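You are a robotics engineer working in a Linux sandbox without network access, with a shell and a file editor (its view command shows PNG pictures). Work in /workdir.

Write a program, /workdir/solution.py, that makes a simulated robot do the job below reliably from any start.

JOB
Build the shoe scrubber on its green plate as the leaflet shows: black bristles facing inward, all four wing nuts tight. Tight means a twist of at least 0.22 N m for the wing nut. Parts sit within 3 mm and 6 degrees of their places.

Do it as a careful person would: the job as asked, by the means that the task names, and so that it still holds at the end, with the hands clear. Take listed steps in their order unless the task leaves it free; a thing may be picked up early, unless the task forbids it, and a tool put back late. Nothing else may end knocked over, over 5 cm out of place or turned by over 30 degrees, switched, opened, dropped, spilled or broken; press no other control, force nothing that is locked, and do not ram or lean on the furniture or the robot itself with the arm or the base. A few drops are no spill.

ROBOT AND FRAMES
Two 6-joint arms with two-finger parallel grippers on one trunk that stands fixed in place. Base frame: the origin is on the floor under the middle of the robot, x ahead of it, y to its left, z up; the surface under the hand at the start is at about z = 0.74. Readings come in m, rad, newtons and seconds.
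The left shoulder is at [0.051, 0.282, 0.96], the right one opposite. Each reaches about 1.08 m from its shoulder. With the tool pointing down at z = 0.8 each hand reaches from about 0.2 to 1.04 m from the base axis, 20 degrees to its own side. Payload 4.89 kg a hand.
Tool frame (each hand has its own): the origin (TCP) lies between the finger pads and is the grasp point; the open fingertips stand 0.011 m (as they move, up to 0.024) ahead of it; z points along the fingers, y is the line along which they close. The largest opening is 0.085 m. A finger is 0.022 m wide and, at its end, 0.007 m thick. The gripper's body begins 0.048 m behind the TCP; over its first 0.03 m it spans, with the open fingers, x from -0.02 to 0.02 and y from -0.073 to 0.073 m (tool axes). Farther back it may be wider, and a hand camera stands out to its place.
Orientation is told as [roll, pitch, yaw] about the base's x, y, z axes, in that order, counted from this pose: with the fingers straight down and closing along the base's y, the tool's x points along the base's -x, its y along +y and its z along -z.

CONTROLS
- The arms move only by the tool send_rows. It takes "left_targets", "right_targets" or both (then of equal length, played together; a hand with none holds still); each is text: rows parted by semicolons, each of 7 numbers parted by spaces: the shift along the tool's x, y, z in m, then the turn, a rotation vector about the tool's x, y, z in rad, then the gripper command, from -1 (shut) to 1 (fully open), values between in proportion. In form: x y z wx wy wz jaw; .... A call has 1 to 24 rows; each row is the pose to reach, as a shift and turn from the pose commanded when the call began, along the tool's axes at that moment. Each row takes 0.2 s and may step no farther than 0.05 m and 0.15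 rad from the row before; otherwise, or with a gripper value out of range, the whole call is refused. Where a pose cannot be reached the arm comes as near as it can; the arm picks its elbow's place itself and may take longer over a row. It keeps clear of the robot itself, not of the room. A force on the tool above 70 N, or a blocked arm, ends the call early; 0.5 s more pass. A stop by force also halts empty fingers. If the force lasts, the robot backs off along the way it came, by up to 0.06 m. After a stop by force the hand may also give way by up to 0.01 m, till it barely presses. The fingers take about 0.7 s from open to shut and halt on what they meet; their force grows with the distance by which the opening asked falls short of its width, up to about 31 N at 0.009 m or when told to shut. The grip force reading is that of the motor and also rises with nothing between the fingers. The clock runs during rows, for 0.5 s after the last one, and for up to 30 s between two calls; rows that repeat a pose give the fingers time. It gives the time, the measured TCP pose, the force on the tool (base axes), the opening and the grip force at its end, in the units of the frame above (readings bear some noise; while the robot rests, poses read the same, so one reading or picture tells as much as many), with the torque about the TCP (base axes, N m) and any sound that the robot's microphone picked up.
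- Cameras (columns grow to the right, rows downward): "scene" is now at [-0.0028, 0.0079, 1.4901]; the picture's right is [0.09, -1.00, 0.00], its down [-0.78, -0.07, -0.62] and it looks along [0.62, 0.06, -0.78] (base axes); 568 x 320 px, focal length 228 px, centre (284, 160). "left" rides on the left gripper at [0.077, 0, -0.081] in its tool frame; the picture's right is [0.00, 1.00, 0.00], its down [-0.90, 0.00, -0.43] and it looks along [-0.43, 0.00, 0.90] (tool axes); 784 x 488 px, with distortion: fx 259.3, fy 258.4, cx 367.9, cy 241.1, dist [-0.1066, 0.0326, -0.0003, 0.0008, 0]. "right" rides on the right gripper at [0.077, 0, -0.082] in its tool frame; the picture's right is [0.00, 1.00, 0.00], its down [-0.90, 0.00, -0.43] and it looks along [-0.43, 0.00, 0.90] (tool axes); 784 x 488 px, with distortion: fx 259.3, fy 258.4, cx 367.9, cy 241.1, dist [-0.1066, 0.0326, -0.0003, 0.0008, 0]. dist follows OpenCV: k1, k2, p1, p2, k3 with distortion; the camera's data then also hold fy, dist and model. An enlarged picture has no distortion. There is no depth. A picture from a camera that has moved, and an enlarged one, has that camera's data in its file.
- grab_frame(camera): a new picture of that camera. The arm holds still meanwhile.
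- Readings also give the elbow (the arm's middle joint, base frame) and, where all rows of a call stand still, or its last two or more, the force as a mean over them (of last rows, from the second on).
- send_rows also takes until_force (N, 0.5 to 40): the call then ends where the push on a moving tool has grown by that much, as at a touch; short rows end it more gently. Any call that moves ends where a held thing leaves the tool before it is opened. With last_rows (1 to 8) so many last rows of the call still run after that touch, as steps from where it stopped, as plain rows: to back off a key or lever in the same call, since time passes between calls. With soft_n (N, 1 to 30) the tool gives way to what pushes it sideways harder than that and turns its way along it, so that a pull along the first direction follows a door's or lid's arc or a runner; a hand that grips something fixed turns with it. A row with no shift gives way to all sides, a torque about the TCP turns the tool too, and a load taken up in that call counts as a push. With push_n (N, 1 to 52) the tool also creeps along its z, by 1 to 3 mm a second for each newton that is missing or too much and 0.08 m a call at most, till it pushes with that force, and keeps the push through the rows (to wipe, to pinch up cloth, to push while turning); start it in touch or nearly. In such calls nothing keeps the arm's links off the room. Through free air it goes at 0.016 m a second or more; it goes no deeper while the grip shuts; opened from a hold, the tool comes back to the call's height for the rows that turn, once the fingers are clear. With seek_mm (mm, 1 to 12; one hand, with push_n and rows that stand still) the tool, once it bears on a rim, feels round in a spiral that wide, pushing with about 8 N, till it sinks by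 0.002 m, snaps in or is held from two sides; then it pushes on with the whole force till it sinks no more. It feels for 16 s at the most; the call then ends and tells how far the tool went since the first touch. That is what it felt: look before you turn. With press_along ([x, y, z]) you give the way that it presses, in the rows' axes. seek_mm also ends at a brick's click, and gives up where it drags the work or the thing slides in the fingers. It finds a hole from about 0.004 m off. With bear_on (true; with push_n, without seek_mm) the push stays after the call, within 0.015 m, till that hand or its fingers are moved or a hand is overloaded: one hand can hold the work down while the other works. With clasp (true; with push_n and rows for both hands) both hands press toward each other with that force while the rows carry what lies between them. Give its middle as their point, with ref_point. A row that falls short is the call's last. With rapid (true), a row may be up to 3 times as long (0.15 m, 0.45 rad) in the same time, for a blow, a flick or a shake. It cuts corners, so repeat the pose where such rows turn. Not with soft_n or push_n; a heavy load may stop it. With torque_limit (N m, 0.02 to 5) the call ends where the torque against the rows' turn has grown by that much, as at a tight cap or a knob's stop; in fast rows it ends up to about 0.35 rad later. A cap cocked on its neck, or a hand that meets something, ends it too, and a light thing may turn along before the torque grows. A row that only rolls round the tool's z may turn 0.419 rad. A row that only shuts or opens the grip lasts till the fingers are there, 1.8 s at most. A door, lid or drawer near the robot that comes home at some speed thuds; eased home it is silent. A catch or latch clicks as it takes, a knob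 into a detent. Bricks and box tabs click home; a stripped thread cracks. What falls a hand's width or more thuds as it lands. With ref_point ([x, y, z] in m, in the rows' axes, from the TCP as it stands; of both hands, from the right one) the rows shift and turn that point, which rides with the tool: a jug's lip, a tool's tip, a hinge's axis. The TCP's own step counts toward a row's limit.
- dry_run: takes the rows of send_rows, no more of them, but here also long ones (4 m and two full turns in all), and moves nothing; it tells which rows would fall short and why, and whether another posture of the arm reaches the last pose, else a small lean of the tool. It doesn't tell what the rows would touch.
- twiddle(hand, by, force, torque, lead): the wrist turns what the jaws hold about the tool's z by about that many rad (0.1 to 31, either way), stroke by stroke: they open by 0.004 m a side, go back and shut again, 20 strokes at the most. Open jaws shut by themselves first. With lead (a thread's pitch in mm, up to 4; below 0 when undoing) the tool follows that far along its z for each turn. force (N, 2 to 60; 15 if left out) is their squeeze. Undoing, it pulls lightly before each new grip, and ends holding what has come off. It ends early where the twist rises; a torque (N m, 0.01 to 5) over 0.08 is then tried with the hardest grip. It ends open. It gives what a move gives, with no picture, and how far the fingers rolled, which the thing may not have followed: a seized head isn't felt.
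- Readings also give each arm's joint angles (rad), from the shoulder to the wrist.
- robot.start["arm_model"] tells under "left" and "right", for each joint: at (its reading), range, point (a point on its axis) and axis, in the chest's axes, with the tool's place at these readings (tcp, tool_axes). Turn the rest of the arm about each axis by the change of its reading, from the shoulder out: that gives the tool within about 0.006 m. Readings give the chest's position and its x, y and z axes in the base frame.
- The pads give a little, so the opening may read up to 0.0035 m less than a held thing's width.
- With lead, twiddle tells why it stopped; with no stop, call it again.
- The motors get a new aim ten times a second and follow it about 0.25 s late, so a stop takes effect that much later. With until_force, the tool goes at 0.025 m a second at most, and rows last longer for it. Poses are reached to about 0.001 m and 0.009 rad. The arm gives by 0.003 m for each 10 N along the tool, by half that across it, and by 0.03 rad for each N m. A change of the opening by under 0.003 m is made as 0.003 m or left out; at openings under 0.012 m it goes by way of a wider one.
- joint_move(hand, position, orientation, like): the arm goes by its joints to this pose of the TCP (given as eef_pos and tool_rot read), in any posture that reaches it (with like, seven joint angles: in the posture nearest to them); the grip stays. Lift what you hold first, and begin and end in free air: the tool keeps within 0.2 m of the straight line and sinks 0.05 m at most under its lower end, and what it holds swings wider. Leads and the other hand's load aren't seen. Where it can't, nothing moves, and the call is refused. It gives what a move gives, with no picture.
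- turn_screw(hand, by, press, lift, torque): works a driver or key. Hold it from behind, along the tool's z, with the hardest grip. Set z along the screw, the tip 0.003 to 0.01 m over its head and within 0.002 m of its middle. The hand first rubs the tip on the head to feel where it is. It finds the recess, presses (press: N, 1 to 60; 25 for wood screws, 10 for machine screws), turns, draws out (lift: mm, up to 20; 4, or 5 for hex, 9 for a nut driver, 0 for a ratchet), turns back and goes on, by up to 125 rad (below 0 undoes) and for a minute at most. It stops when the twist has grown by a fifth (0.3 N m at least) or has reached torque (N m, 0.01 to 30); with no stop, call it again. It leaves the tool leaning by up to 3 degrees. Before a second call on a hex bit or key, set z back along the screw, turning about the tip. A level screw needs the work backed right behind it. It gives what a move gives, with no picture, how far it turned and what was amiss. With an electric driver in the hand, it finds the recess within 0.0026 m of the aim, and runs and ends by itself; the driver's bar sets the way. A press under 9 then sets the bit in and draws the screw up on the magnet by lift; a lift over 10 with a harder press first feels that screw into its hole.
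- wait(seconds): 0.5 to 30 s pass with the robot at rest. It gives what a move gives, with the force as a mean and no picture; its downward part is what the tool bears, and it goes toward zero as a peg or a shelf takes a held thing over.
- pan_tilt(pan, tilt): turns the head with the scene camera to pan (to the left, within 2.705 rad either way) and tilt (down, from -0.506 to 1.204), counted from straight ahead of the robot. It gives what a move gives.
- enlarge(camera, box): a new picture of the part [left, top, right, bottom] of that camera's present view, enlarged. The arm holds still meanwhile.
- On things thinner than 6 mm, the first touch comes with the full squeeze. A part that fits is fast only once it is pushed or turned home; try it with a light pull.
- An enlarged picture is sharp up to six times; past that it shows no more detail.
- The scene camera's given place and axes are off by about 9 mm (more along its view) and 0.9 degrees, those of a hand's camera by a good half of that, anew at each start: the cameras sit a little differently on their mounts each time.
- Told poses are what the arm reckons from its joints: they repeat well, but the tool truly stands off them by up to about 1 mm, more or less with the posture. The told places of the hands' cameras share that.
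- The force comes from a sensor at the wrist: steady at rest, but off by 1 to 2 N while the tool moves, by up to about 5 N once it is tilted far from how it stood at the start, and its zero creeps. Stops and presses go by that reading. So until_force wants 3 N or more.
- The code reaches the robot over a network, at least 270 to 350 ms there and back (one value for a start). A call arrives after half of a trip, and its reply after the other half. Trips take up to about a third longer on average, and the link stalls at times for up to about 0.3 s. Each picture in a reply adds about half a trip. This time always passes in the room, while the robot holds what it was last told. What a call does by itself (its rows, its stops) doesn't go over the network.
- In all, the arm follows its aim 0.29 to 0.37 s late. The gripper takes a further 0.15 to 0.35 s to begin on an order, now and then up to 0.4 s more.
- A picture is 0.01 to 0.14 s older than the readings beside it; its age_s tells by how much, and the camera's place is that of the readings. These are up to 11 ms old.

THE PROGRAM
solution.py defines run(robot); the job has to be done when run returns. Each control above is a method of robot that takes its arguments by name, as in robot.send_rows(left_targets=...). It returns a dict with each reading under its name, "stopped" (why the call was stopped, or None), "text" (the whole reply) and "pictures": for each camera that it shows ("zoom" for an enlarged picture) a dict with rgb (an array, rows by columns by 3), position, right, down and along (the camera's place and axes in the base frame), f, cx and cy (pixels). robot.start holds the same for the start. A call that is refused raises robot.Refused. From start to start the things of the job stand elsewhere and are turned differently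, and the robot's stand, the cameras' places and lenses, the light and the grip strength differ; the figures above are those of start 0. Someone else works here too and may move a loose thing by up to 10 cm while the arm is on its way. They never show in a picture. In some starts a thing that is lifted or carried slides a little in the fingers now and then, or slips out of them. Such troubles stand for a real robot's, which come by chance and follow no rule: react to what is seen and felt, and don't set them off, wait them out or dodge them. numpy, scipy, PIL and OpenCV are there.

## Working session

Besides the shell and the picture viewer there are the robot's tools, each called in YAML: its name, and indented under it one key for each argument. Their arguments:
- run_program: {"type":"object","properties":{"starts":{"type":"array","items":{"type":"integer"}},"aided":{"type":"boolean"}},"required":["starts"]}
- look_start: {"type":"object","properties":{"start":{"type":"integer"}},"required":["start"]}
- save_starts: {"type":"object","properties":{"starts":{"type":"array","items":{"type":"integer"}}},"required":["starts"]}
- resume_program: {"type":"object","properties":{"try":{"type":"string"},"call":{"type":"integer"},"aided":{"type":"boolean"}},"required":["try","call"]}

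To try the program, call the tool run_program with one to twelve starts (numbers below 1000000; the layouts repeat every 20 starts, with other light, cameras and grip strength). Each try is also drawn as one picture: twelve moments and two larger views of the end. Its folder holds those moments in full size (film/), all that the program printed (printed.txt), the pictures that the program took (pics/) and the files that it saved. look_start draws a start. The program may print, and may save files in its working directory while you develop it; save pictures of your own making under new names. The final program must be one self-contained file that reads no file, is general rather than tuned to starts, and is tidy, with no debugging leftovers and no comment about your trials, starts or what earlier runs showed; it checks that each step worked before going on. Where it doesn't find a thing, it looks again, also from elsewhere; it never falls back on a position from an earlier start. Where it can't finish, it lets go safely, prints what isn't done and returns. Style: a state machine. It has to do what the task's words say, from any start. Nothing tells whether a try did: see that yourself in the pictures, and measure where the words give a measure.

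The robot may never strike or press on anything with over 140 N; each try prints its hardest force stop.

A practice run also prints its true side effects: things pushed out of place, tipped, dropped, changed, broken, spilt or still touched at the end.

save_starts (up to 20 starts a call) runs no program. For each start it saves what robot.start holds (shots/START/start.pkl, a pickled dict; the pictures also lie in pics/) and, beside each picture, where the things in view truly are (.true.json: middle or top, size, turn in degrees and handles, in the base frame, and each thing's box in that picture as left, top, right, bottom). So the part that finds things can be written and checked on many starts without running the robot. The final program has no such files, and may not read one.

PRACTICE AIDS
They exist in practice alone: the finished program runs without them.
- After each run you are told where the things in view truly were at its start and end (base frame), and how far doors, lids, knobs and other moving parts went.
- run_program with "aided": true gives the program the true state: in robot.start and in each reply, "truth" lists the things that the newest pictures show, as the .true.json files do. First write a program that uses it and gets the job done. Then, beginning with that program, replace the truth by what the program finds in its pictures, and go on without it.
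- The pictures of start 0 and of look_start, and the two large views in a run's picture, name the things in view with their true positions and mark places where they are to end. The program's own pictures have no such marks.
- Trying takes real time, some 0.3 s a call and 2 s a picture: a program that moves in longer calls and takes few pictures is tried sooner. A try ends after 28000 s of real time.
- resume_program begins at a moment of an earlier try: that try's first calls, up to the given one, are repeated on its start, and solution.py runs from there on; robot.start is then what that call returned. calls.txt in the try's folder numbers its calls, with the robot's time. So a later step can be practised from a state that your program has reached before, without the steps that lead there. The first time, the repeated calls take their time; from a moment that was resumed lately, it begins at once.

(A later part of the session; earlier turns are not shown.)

View /workdir/runs/037_start103/film.png

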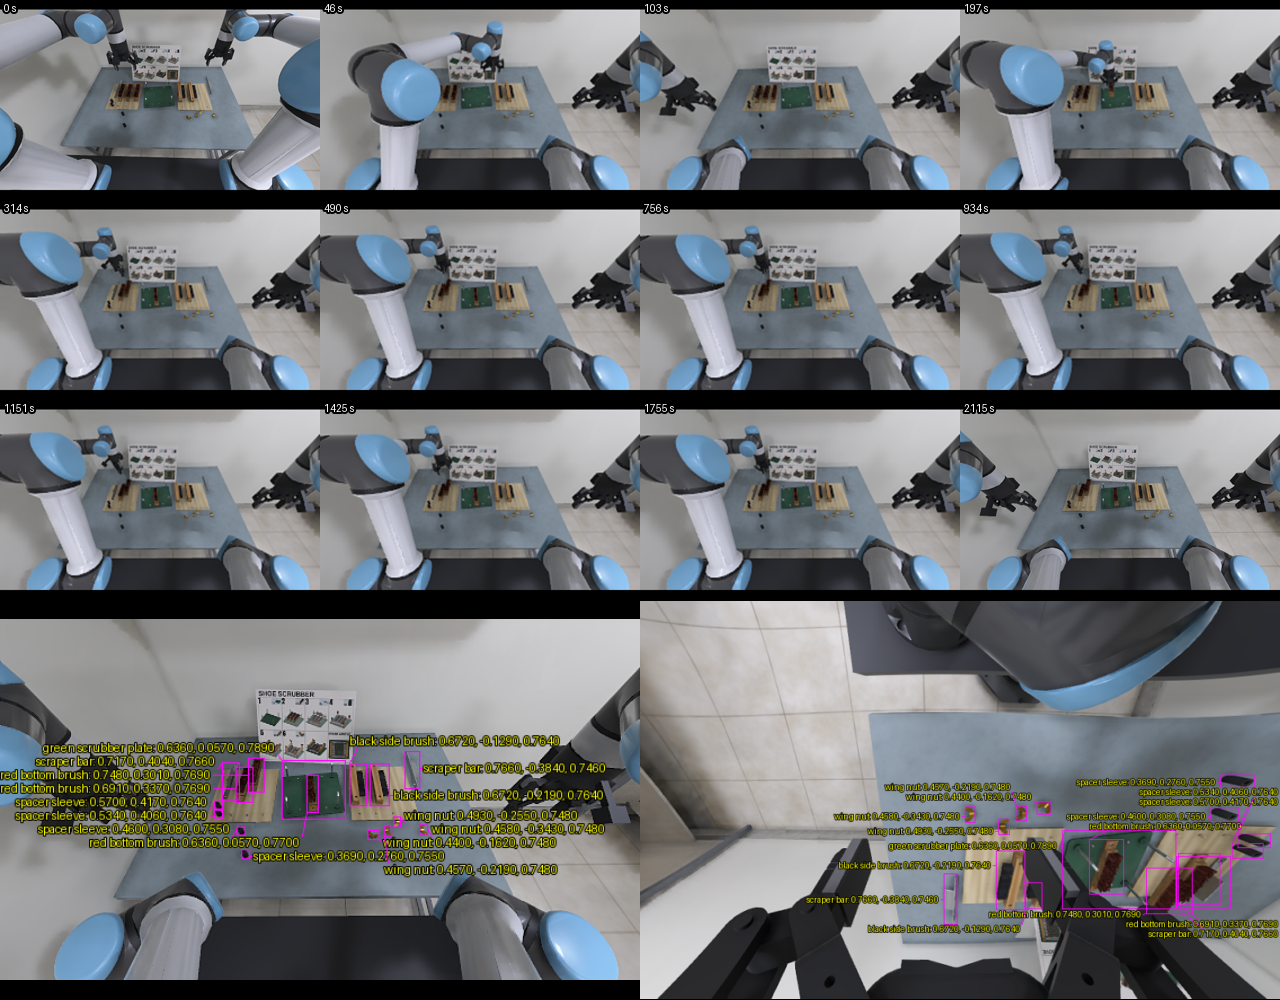

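```bash
cd /workdir; ls; ls dev; wc -l dev/p*.py solution.py
```

```text
__pycache__
build.sh
dev
dev_v19
dev_v20
dev_v21
dev_v22
dev_v23
dev_v24
dev_v25
dev_v26
lay.py
pics
runs
shots
solution.py
start0
base0.py
cal1.py
cal_left.npy
cal_right.npy
data.py
dbg.py
e40.py
e41.py
fin.py
mont.py
nutstats.py
off.py
p1_shapes.py
p2_vision.py
p2b_find.py
p3_arm.py
p4_plan.py
p4b_bench.py
p5_job.py
rect.py
replay.py
stats.py
sub.py
t1.py
t10.py
t11.py
t12.py
t13.py
t14.py
t15.py
t16.py
t17.py
t18.py
t19.py
t2.py
t20.py
t21.py
t22.py
t23.py
t24.py
t25.py
t26.py
t27.py
t28.py
t3.py
t30.py
t31.py
t32.py
t33.py
t34.py
t35.py
t36.py
t37.py
t38.py
t39.py
t4.py
t40.py
t41.py
t42.py
t43.py
t44.py
t45.py
t46.py
t5.py
t50.py
t51.py
t52.py
t53.py
t54.py
t55.py
t56.py
t57.py
t58.py
t59.py
t6.py
t60.py
t61.py
t62.py
t7.py
t8.py
t9.py
topview.py
x_cal.py
x_dry.py
x_grid.py
x_hole.py
x_servo.py
x_strip.py
x_survey.py
x_tight.py
x_wall.py
   266 dev/p1_shapes.py
   381 dev/p2_vision.py
   251 dev/p2b_find.py
   213 dev/p3_arm.py
   157 dev/p4_plan.py
   182 dev/p4b_bench.py
   529 dev/p5_job.py
  1979 solution.py
  3958 total
```

```bash
cd /workdir; cat dev/p4_plan.py dev/p4b_bench.py
```

```text
# ---------------------------------------------------------------- room to move

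def run_of(flags, axis, inside):
    """The ends of the stretch round a point of the axis in which the flags are mostly set."""
    gaps = axis[np.convolve(~flags, np.ones(3), 'same') > 2]
    return max(gaps[gaps < inside], default=axis[0]) + 0.006, min(gaps[gaps > inside], default=axis[-1]) - 0.006


class Room:
    """The table's edges, the walls on its left and behind it, and the leaflet that leans back under a shelf."""

    def __init__(self, shots, plate):
        x, y = plate[:2, 3]
        table, paper, green = np.nan_to_num(top_view(shots, ('table', 'paper', 'green'), TABLE))
        near, aside = np.abs(MAP_X - x + 0.05) < 0.28, np.abs(MAP_Y - y)
        self.right, self.left = run_of((table[near].mean(0) > 0.12) | (aside < 0.45), MAP_Y, y)
        self.front = run_of((table + green)[:, aside < 0.15].mean(1) > 0.3, MAP_X, x - 0.2)[0]
        self.back = run_of(table[:, (aside > 0.33) & (aside < 0.53)].mean(1) > 0.15, MAP_X, x)[1]
        self.foot = run_of(paper[:, aside < 0.12].mean(1) < 0.3, MAP_X, x)[1]
        self.leaflet = run_of(table[np.abs(MAP_X - self.foot - 0.025) < 0.015].mean(0) < 0.5, MAP_Y, y)
        if self.left - self.right < 1.0 or self.back - self.front < 0.5 or self.foot > self.back:
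            raise Trouble('the table and the leaflet are not made out')

    def holds(self, place):
        """Whether a part can lie here."""
        x, y = place[:2]
        return (self.front + 0.01 < x < self.back - 0.03 and self.right + 0.01 < y < self.left - 0.02
                and (x < self.foot or not self.leaflet[0] < y < self.leaflet[1]))

    def clears(self, points, radius):
        """Whether balls round the points (along the last but one axis) all keep off walls, shelf and leaflet."""
        x, y, z = np.moveaxis(points, -1, 0)
        beside = (y + radius < self.leaflet[0]) | (y - radius > self.leaflet[1]) | (z - radius > TABLE + 0.28)
        return np.all((y + radius < self.left - 0.005) & (x + radius < self.back)
                      & ((z + radius < TABLE + 0.6) | (x + radius < self.foot))
                      & (beside | (x + 1.2 * radius < self.foot + 0.6 * (z - TABLE))), -1)


class Terrain:
    """The heights of the things on the table, on a millimetre grid, grown sideways by several margins."""
    ORIGIN, SIZE = np.array([0.1, -0.75]), np.array([1150, 1550])
    PRICES = np.array([np.inf, 6, 3, 1.5, 0.5, 0])      # for no room, and for 0, 2, 4, 8 and 16 mm

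    def __init__(self, things):
        top = np.full(self.SIZE, TABLE, np.float32)
        for thing in things:
            low, high = (self.cells(ends) for ends in (thing.corners.min(0), thing.corners.max(0) + MM))
            places = grid(*map(np.arange, low, high), [0]) * MM + np.r_[self.ORIGIN + MM / 2, 0]
            patch = top[low[0]:high[0], low[1]:high[1]]
            patch[:] = np.maximum(patch, top_of([thing], places).reshape(patch.shape))
        self.levels = [top]
        for steps in (1, 1, 2, 4):
            self.levels.append(cv2.dilate(self.levels[-1], cv2.getStructuringElement(cv2.MORPH_ELLIPSE, (5, 5)),
                                          iterations=steps))

    def cells(self, points):
        return np.clip(((points[..., :2] - self.ORIGIN) / MM).astype(int), 0, self.SIZE - 1)

    def headroom(self, points):
        """For each margin, the least height of the points (along the last but one axis) over the things."""
        cells = self.cells(points) @ (self.SIZE[1], 1)
        return np.array([np.min(points[..., 2] - level.ravel()[cells], -1) for level in self.levels])

    def free_radius(self, places, room):
        """How far the places are from things and from the table's edges."""
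        away = cv2.distanceTransform(np.uint8(self.levels[0] < TABLE + MM), cv2.DIST_L2, 3) * MM
        cells, x, y = self.cells(places), places[..., 0], places[..., 1]
        return np.min([away[cells[..., 0], cells[..., 1]], x - room.front, room.foot - x,
                       room.left - 0.15 - y, y - room.right], 0)


@lru_cache(maxsize=None)
def hand_points(opening, width):
    """Points on the fingers, both as they open and as they grip (whole mm), and on the rest of the hand."""
    fingers = [prism.edges(3 * MM)[:, :3] for size in {opening, width} for prism in gripper(size)[0]]
    body = [rows[:, :3] for prism in gripper(opening)[1] for rows in (prism.edges(0.014), prism.faces(0.014))]
    return np.vstack(fingers), np.vstack(body)


def carried(poses, points):
    """The points as each of a stack of poses carries them."""
    return np.float32(points) @ np.float32(poses[:, :3, :3]).transpose(0, 2, 1) + np.float32(poses[:, None, :3, 3])


# ---------------------------------------------------------------- grips and seats

class Grip:
    """A tool pose in a part's frame: the pads meet the part at a point that lies depth behind their tips."""

    def __init__(self, flip, point, width, price=0.0, pitch=0.0, side=np.eye(4), depth=6, aside=0):
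        self.width, self.price = width * MM, price + abs(aside) / 20
        self.point = np.array([aside * MM, 0, fingertip(self.width) - depth * MM])
        self.pose = shift(np.array(point) * MM) @ side @ DOWN @ turn(pitch * Y) @ flip @ shift(-self.point)


HALF_TURNS = [np.eye(4), turn(PI * Z)]
ALL_TURNS = [turn(a * Z) for a in np.arange(24) * PI / 12]
PITCHES = [(flip, a) for flip in HALF_TURNS for a in (0, 0.3, -0.3, 0.55, -0.55)]
ROUND = [(flip, a) for flip in HALF_TURNS for a in np.radians(np.arange(-175, 180, 10))]
GRIPS = {
    'red brush': [Grip(f, (x, 0, 13 + 10 * abs(a)), 32, abs(x) / 15 + 6 * abs(a), a)
                  for x in (0, 25, -25) for f, a in PITCHES],
    'scraper bar': [Grip(f, (x, 0, 20), 4, abs(x) / 50 + 6 * abs(a), a) for x in (0, 25, -25) for f, a in PITCHES],
    'side brush': [Grip(f, (x, 13.4, 14), 52.8, abs(x) / 15 + 6 * abs(a), a) for x in (0, 25, -25) for f, a in PITCHES],
    'sleeve': [Grip(f, (0, 0, 20), 19, 6 * abs(a), a) for f, a in PITCHES[:5]],
    'wing nut': [Grip(np.eye(4), (0, 0, 9), 15.4)],
}
# Grips that only serve to turn a part upright or to get it out of a tight spot.
SPARE_GRIPS = {
    'red brush': [Grip(f, (x, 0, 20), 40, 3 * abs(a), a, turn(PI / 2 * X)) for x in (52, -52) for f, a in PITCHES],
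    'scraper bar': [Grip(f, (x, -3, 2), 4, 3 * abs(a), a, turn(PI / 2 * X)) for x in (63, -63) for f, a in PITCHES],
    'side brush': [Grip(f, (x, y, 15), 30, 3 * abs(a), a, turn(b * X))
                   for x in (55, -55) for f, a in PITCHES for y, b in ((0, PI / 2), (6, -PI / 2))],
    'sleeve': [Grip(f, (0, 0, 18), 19, 0, a, aside=d) for f, a in ROUND[9:27] for d in (0, 5, -5)]
    + [Grip(f, (0, y, 15), 30, 1 + y / 5, 0, turn(-PI / 2 * X)) for f in HALF_TURNS for y in (0, 7)],
    'wing nut': [Grip(f, (0, 0, 15), 38.6, 5 - depth, a, turn(PI / 2 * Z), depth, d)
                 for f, a in ROUND[:36] for depth, d in ((5, 0), (5, 5.5), (5, -5.5), (3, 0), (3, 5), (3, -5))]
    + [Grip(f, (0, 0, 15), 37.9, price, a, turn((PI / 2 + roll) * Z), depth, d * sign)
       for f, a in ROUND[:36] if abs(np.cos(a)) > 0.5 for roll in NUT_ROLLS for sign in (1, -1)
       for price, depth, d in ((1, 5.8, 4.8), (3, 5.3, 5.3), (1, 6.4, 1), (3, 5.7, 1))],
}
ALIKE = {       # the turns that leave a part looking the same
    'red brush': HALF_TURNS, 'scraper bar': HALF_TURNS, 'wing nut': HALF_TURNS,
    'side brush': [np.eye(4), about((0, 0, 0.015), PI * Y)],
    'sleeve': [a @ b for a in ALL_TURNS for b in (np.eye(4), about((0, 0, 0.015), PI * Y))],
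}


class Seat:
    """A part's place on the plate, and the height of the pins or studs that it goes over."""

    def __init__(self, kind, x, y, z, yaw=0.0, entry=STUD_TOP):
        self.kind, self.pose = kind, shift(np.array([x, y, z]) * MM) @ turn(yaw * Z)
        self.drop = (entry - z) * MM
        self.thing = None

    def poses(self, plate):
        turns = ALL_TURNS if self.kind in SMALL else ALIKE[self.kind]
        return [plate @ self.pose @ same for same in turns]

    def takes(self, thing, plate, proud=0.0025):
        """Whether the thing sits here as the leaflet shows, or no more than so much higher."""
        local = [inverse(plate @ self.pose) @ thing.pose @ same for same in ALIKE[self.kind]]
        return thing.kind == self.kind and any(
            np.hypot(*pose[:2, 3]) < 0.003 and -0.003 < pose[2, 3] < proud and pose[2, 2] > np.cos(0.1)
            and (self.kind in SMALL or pose[0, 0] > np.cos(0.05)) for pose in local)


def leaflet_steps():
    return [[Seat('red brush', 0, 0, PLATE_TOP, PI / 2, PIN_TOP)],
            [Seat('red brush', x, 0, PLATE_TOP, PI / 2, PIN_TOP) for x in (-50, 50)],
            [Seat('scraper bar', 0, y, COLLAR_TOP) for y in (-83, 83)],
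            [Seat('sleeve', x, y, 22) for x, y in STUDS],
            [Seat('side brush', x, 0, 52, np.sign(x) * PI / 2) for x in (-93, 93)],
            [Seat('wing nut', x, y, 82) for x, y in STUDS]]


# ---------------------------------------------------------------- getting about

HAND_BALLS = np.array([(0, 0, -0.01, 0.04), (0, 0, -0.08, 0.07), (0.08, 0, -0.1, 0.03), (0, 0, -0.19, 0.05)])
LEAST_OPENING = 0.013
SHOVE = 0.064
MISHAP_PRICE = 8
MISHAP_SPREAD = np.c_[np.full((3, 3), 0.42), (0.05, 0.05, np.inf)]      # how far like poses may differ
OVER_ALL = TABLE + (STUD_TOP + 25) * MM      # hand and load pass over everything from this height up


def upward(tool):
    """The way up that lies in the plane of the pads, for a tool pose or a stack of them."""
    return unit(Z - tool[..., 2:3, 1] * tool[..., :3, 1])


def at_height(pose, least):
    return shift(max(0, least - pose[2, 3]) * Z) @ pose


def load_of(arm):
    """Points on what the hand holds, in the tool's frame."""
    return apply(arm.in_hand, arm.held.shape.corners) if arm.held else np.zeros((0, 3))


def overhead(arm, pose):
    """The pose, raised if need be till hand and load are over all things."""
    size = round(arm.width / MM)
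    lowest = apply(pose, np.vstack([*hand_points(size, size), load_of(arm)]))[:, 2].min()
    return shift(max(0, OVER_ALL - lowest) * Z) @ pose


class Bench:
    """What is known of the things on the table, and how the arms get about over them."""

    def __init__(self, arms, room, plate):
        self.arms, self.room, self.plate = arms, room, plate
        self.things, self.shunned, self.mishaps = [plate], [], []
        self.mapped = self.errand = None, None

    def other(self, arm):
        return self.arms[arm is self.arms[0]]

    def terrain(self, but=None):
        things = [thing for thing in self.things if thing is not but]
        key = [thing.pose.tobytes() for thing in things]
        if key != self.mapped[0]:
            self.mapped = key, Terrain(things)
        return self.mapped[1]

    def ease(self, arm, poses):
        """The joints' room to their limits; none where hand or arm would meet the room, the studs or the robot."""
        _, ease, links = arm.solve(poses)
        balls = np.concatenate([carried(poses, HAND_BALLS[:, :3]), links], 1)
        radii = np.r_[HAND_BALLS[:, 3], LINK_RADII]
        other = self.other(arm)
        parked = np.vstack([other.solve(other.park[None])[2][0], apply(other.park, HAND_BALLS[:, :3]),
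                            other.base, other.base + other.offset * Y])
        over_plate = np.linalg.norm(links[..., :2] - self.plate.pose[:2, 3], axis=2) < 0.22
        off_trunk = np.minimum(np.linalg.norm(balls - arm.base, axis=2) - 0.18, balls[..., 0] - 0.14) > radii
        free = (self.room.clears(balls, radii) & np.all(off_trunk[:, :len(HAND_BALLS) + 1], 1)
                & np.all(links[..., 2] - LINK_RADII > TABLE + np.where(over_plate, 0.11, 0.065), 1)
                & (np.linalg.norm(balls[:, :, None] - parked, axis=3).min((1, 2)) > 0.21))
        return np.where(free, ease, -1)

    def hand_price(self, poses, width, slack, but):
        """The price of how near the fingers and the rest of the hand come to the things."""
        opening = np.clip(width + slack, LEAST_OPENING, FULL_OPENING)
        fingers, body = (self.terrain(but).headroom(carried(poses, points))
                         for points in hand_points(round(opening / MM), round(width / MM)))
        return (Terrain.PRICES[np.sum(fingers > 0.7 * MM, 0)] + 3 * np.exp(-np.abs(fingers[0]) / 0.002)
                + Terrain.PRICES[[0, 0, 0, 1, 3, 5]][np.sum(body > 0.005, 0)] + 3 * np.exp(-np.abs(body[0]) / 0.008))

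    def rate(self, arm, poses, width=FULL_OPENING, but=None, slack=SLACKS[-1]):
        """A price for each tool pose: low where arm and hand have room and have had no mishap, infinite if barred."""
        prices = np.full(len(poses), np.inf)
        kept = np.flatnonzero(poses[:, 2, 2] < -np.cos(1.0))
        if len(kept):
            raised = poses[kept]
            raised[:, :3, 3] += 0.05 * upward(raised)
            raised[:, 2, 3] = np.maximum(raised[:, 2, 3], TABLE + 0.17)
            ease = np.minimum(self.ease(arm, poses[kept]), self.ease(arm, raised))
            kept, ease = kept[ease > 0.04], ease[ease > 0.04]
        if len(kept):
            poses = poses[kept]
            prices[kept] = (0.3 / ease + 0.2 * np.abs(arm.solve(poses)[0][:, 5]) + 3 * (1 + poses[:, 2, 2])
                            + 5 * np.abs(poses[:, 2, 1]) + 6 * np.maximum(0, -arm.side * poses[:, 1, 3])
                            + self.hand_price(poses, width, slack, but))
            for pose in (pose for unlucky, pose in self.mishaps if unlucky is arm):
                prices[kept] += MISHAP_PRICE * np.exp(-np.sum(((poses - pose)[:, :3] / MISHAP_SPREAD) ** 2, (1, 2)))
        return prices

    def opening_for(self, pose, width, but=None):
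        """The widest opening round a part for which the neighbours leave room."""
        prices = np.array([self.hand_price(pose[None], width, slack, but)[0] for slack in SLACKS])
        best = np.argmin(np.minimum(prices, 99) + 0.035 / SLACKS)
        return np.clip(width + SLACKS[best if np.isfinite(prices[best]) else -1], LEAST_OPENING, FULL_OPENING)

    def shoves(self, arm, thing):
        """The ways to push a thing with the fingertips, as low as they can go: a price, the first and last pose."""
        terrain, points = self.terrain(thing), apply(thing.pose, thing.shape.edges[:, :3])
        for spin, flip in product(ALL_TURNS, HALF_TURNS):
            steps = np.outer(np.linspace(0, SHOVE, 17), spin[:3, 0])
            end, room = thing.middle + steps[-1], terrain.headroom(points + steps[:, None])[0]
            if room.min() < min(room[0], 0) - 0.002 or not self.room.holds(end):
                continue
            gain = (20 * np.mean(terrain.headroom(points[:, None] + steps[-1])[-1] > -0.002)
                    + 400 * min(terrain.free_radius(end, self.room), 0.05))
            for tip in np.arange(max(points[:, 2].min(), TABLE) + 0.0015, points[:, 2].max() - 0.003, 0.002):
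                behind = np.min((points[points[:, 2] > tip - 0.002] - thing.middle) @ spin[:3, 0]) - 0.015
                first = shift(*thing.middle[:2], tip + fingertip(LEAST_OPENING)) @ spin @ shift(behind * X)
                tools = np.array([shift(step) @ first @ flip @ DOWN for step in steps])
                price = self.rate(arm, tools, LEAST_OPENING, thing, 0).max()
                if np.isfinite(price):
                    yield price + 500 * (tip - TABLE) - gain, tools[0], tools[-1]
                    break

    def crossing(self, arm, stops):
        """Poses over all things from above the first stop to above the last; None if the arm can't take them."""
        def through(poses):
            return np.array([poses[0]] + [pose for a, b in zip(poses, poses[1:]) if sum(gap(a, b)) > 1e-4
                                          for pose in arm.between(a, b)])
        floor = max(overhead(arm, frame(pose[:3, :3]))[2, 3] for pose in through(stops))
        poses = through([at_height(stop, floor) for stop in stops])
        if np.all(self.ease(arm, poses[1:]) > 0) and self.room.clears(carried(poses[1:], load_of(arm)), 0.005).all():
            return list(poses)
        return None

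    def travel(self, arm, goal, alone=True):
        """Goes up, across and, by feel, down to the goal; the other arm makes way first."""
        if alone:
            self.park(self.other(arm))
        self.errand = arm, goal
        start, middle = arm.aim, (self.plate.pose[0, 3] - 0.2, 0.15 * arm.side, TABLE + 0.2)
        for stops in ([], [frame(goal[:3, :3], start[:3, 3])], [frame(start[:3, :3], goal[:3, 3])],
                      [frame(start[:3, :3], middle), frame(goal[:3, :3], middle)]):
            poses = self.crossing(arm, [start, *stops, goal])
            if poses:
                break
        else:
            raise Trouble('there is no free way for the %s arm' % arm.name)
        low = overhead(arm, goal)
        arm.follow(arm.between(start, poses[0]) + poses[1:] + arm.between(poses[-1], low))
        if low[2, 3] > goal[2, 3] + MM and arm.feel(goal, force=6):
            raise Trouble('the %s hand met something on its way down' % arm.name)

    def park(self, arm):
        if gap(arm.pose, arm.park)[0] > 0.02:
            self.travel(arm, arm.park, alone=False)

    def view_from(self, arm, target, distance, rotation, lean):
        """Brings the hand's camera to look at a target, as nearly as asked as the arm can; tells if it could."""
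        changes = grid([0, -0.15, -0.3, -0.5, 0.15], [0, 0.15, -0.15, 0.3, -0.3], [0, 0.4, -0.4], [0, 0.05])
        poses = np.array([
            arm.viewpoint(target, distance + back, turn((roll, pitch, 0)) @ turn(yaw * Z) @ rotation, lean)
            for pitch, roll, yaw, back in changes])
        prices = self.rate(arm, poses) + np.abs(changes) @ (12, 14, 6, 40)
        if np.isinf(prices.min()):
            return False
        self.travel(arm, poses[prices.argmin()])
        if not arm.held and arm.opening < FULL_OPENING:
            arm.set_jaws(FULL_OPENING)
        return True

    def free_places(self, count):
        """Bare places in front of the plate, the roomiest and most central first."""
        wanted = self.plate.pose[:3, 3] * (1, 0.7, 1) - 0.23 * X
        places = wanted + grid(np.arange(-0.12, 0.1, 0.02), np.arange(-0.3, 0.31, 0.02), [0])
        merit = (np.minimum(self.terrain().free_radius(places, self.room), 0.125)
                 - 0.15 * np.linalg.norm(places - wanted, axis=1))
        chosen = list(self.shunned)
        for _ in range(count):
            taken = sum(np.linalg.norm((places - place)[:, :2], axis=1) < 0.05 for place in chosen)
            chosen.append(places[np.argmax(merit - taken)])
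        return chosen[-count:]

    def bare_under(self, shape, poses):
        """For which poses of a part there is bare table under it and round it."""
        points = carried(poses, shape.edges[::3, :3])
        points[..., 2] = TABLE + MM
        return (self.terrain().headroom(points)[-1] > 0) & (points[..., 0].min(1) > self.room.front + 0.02)
```

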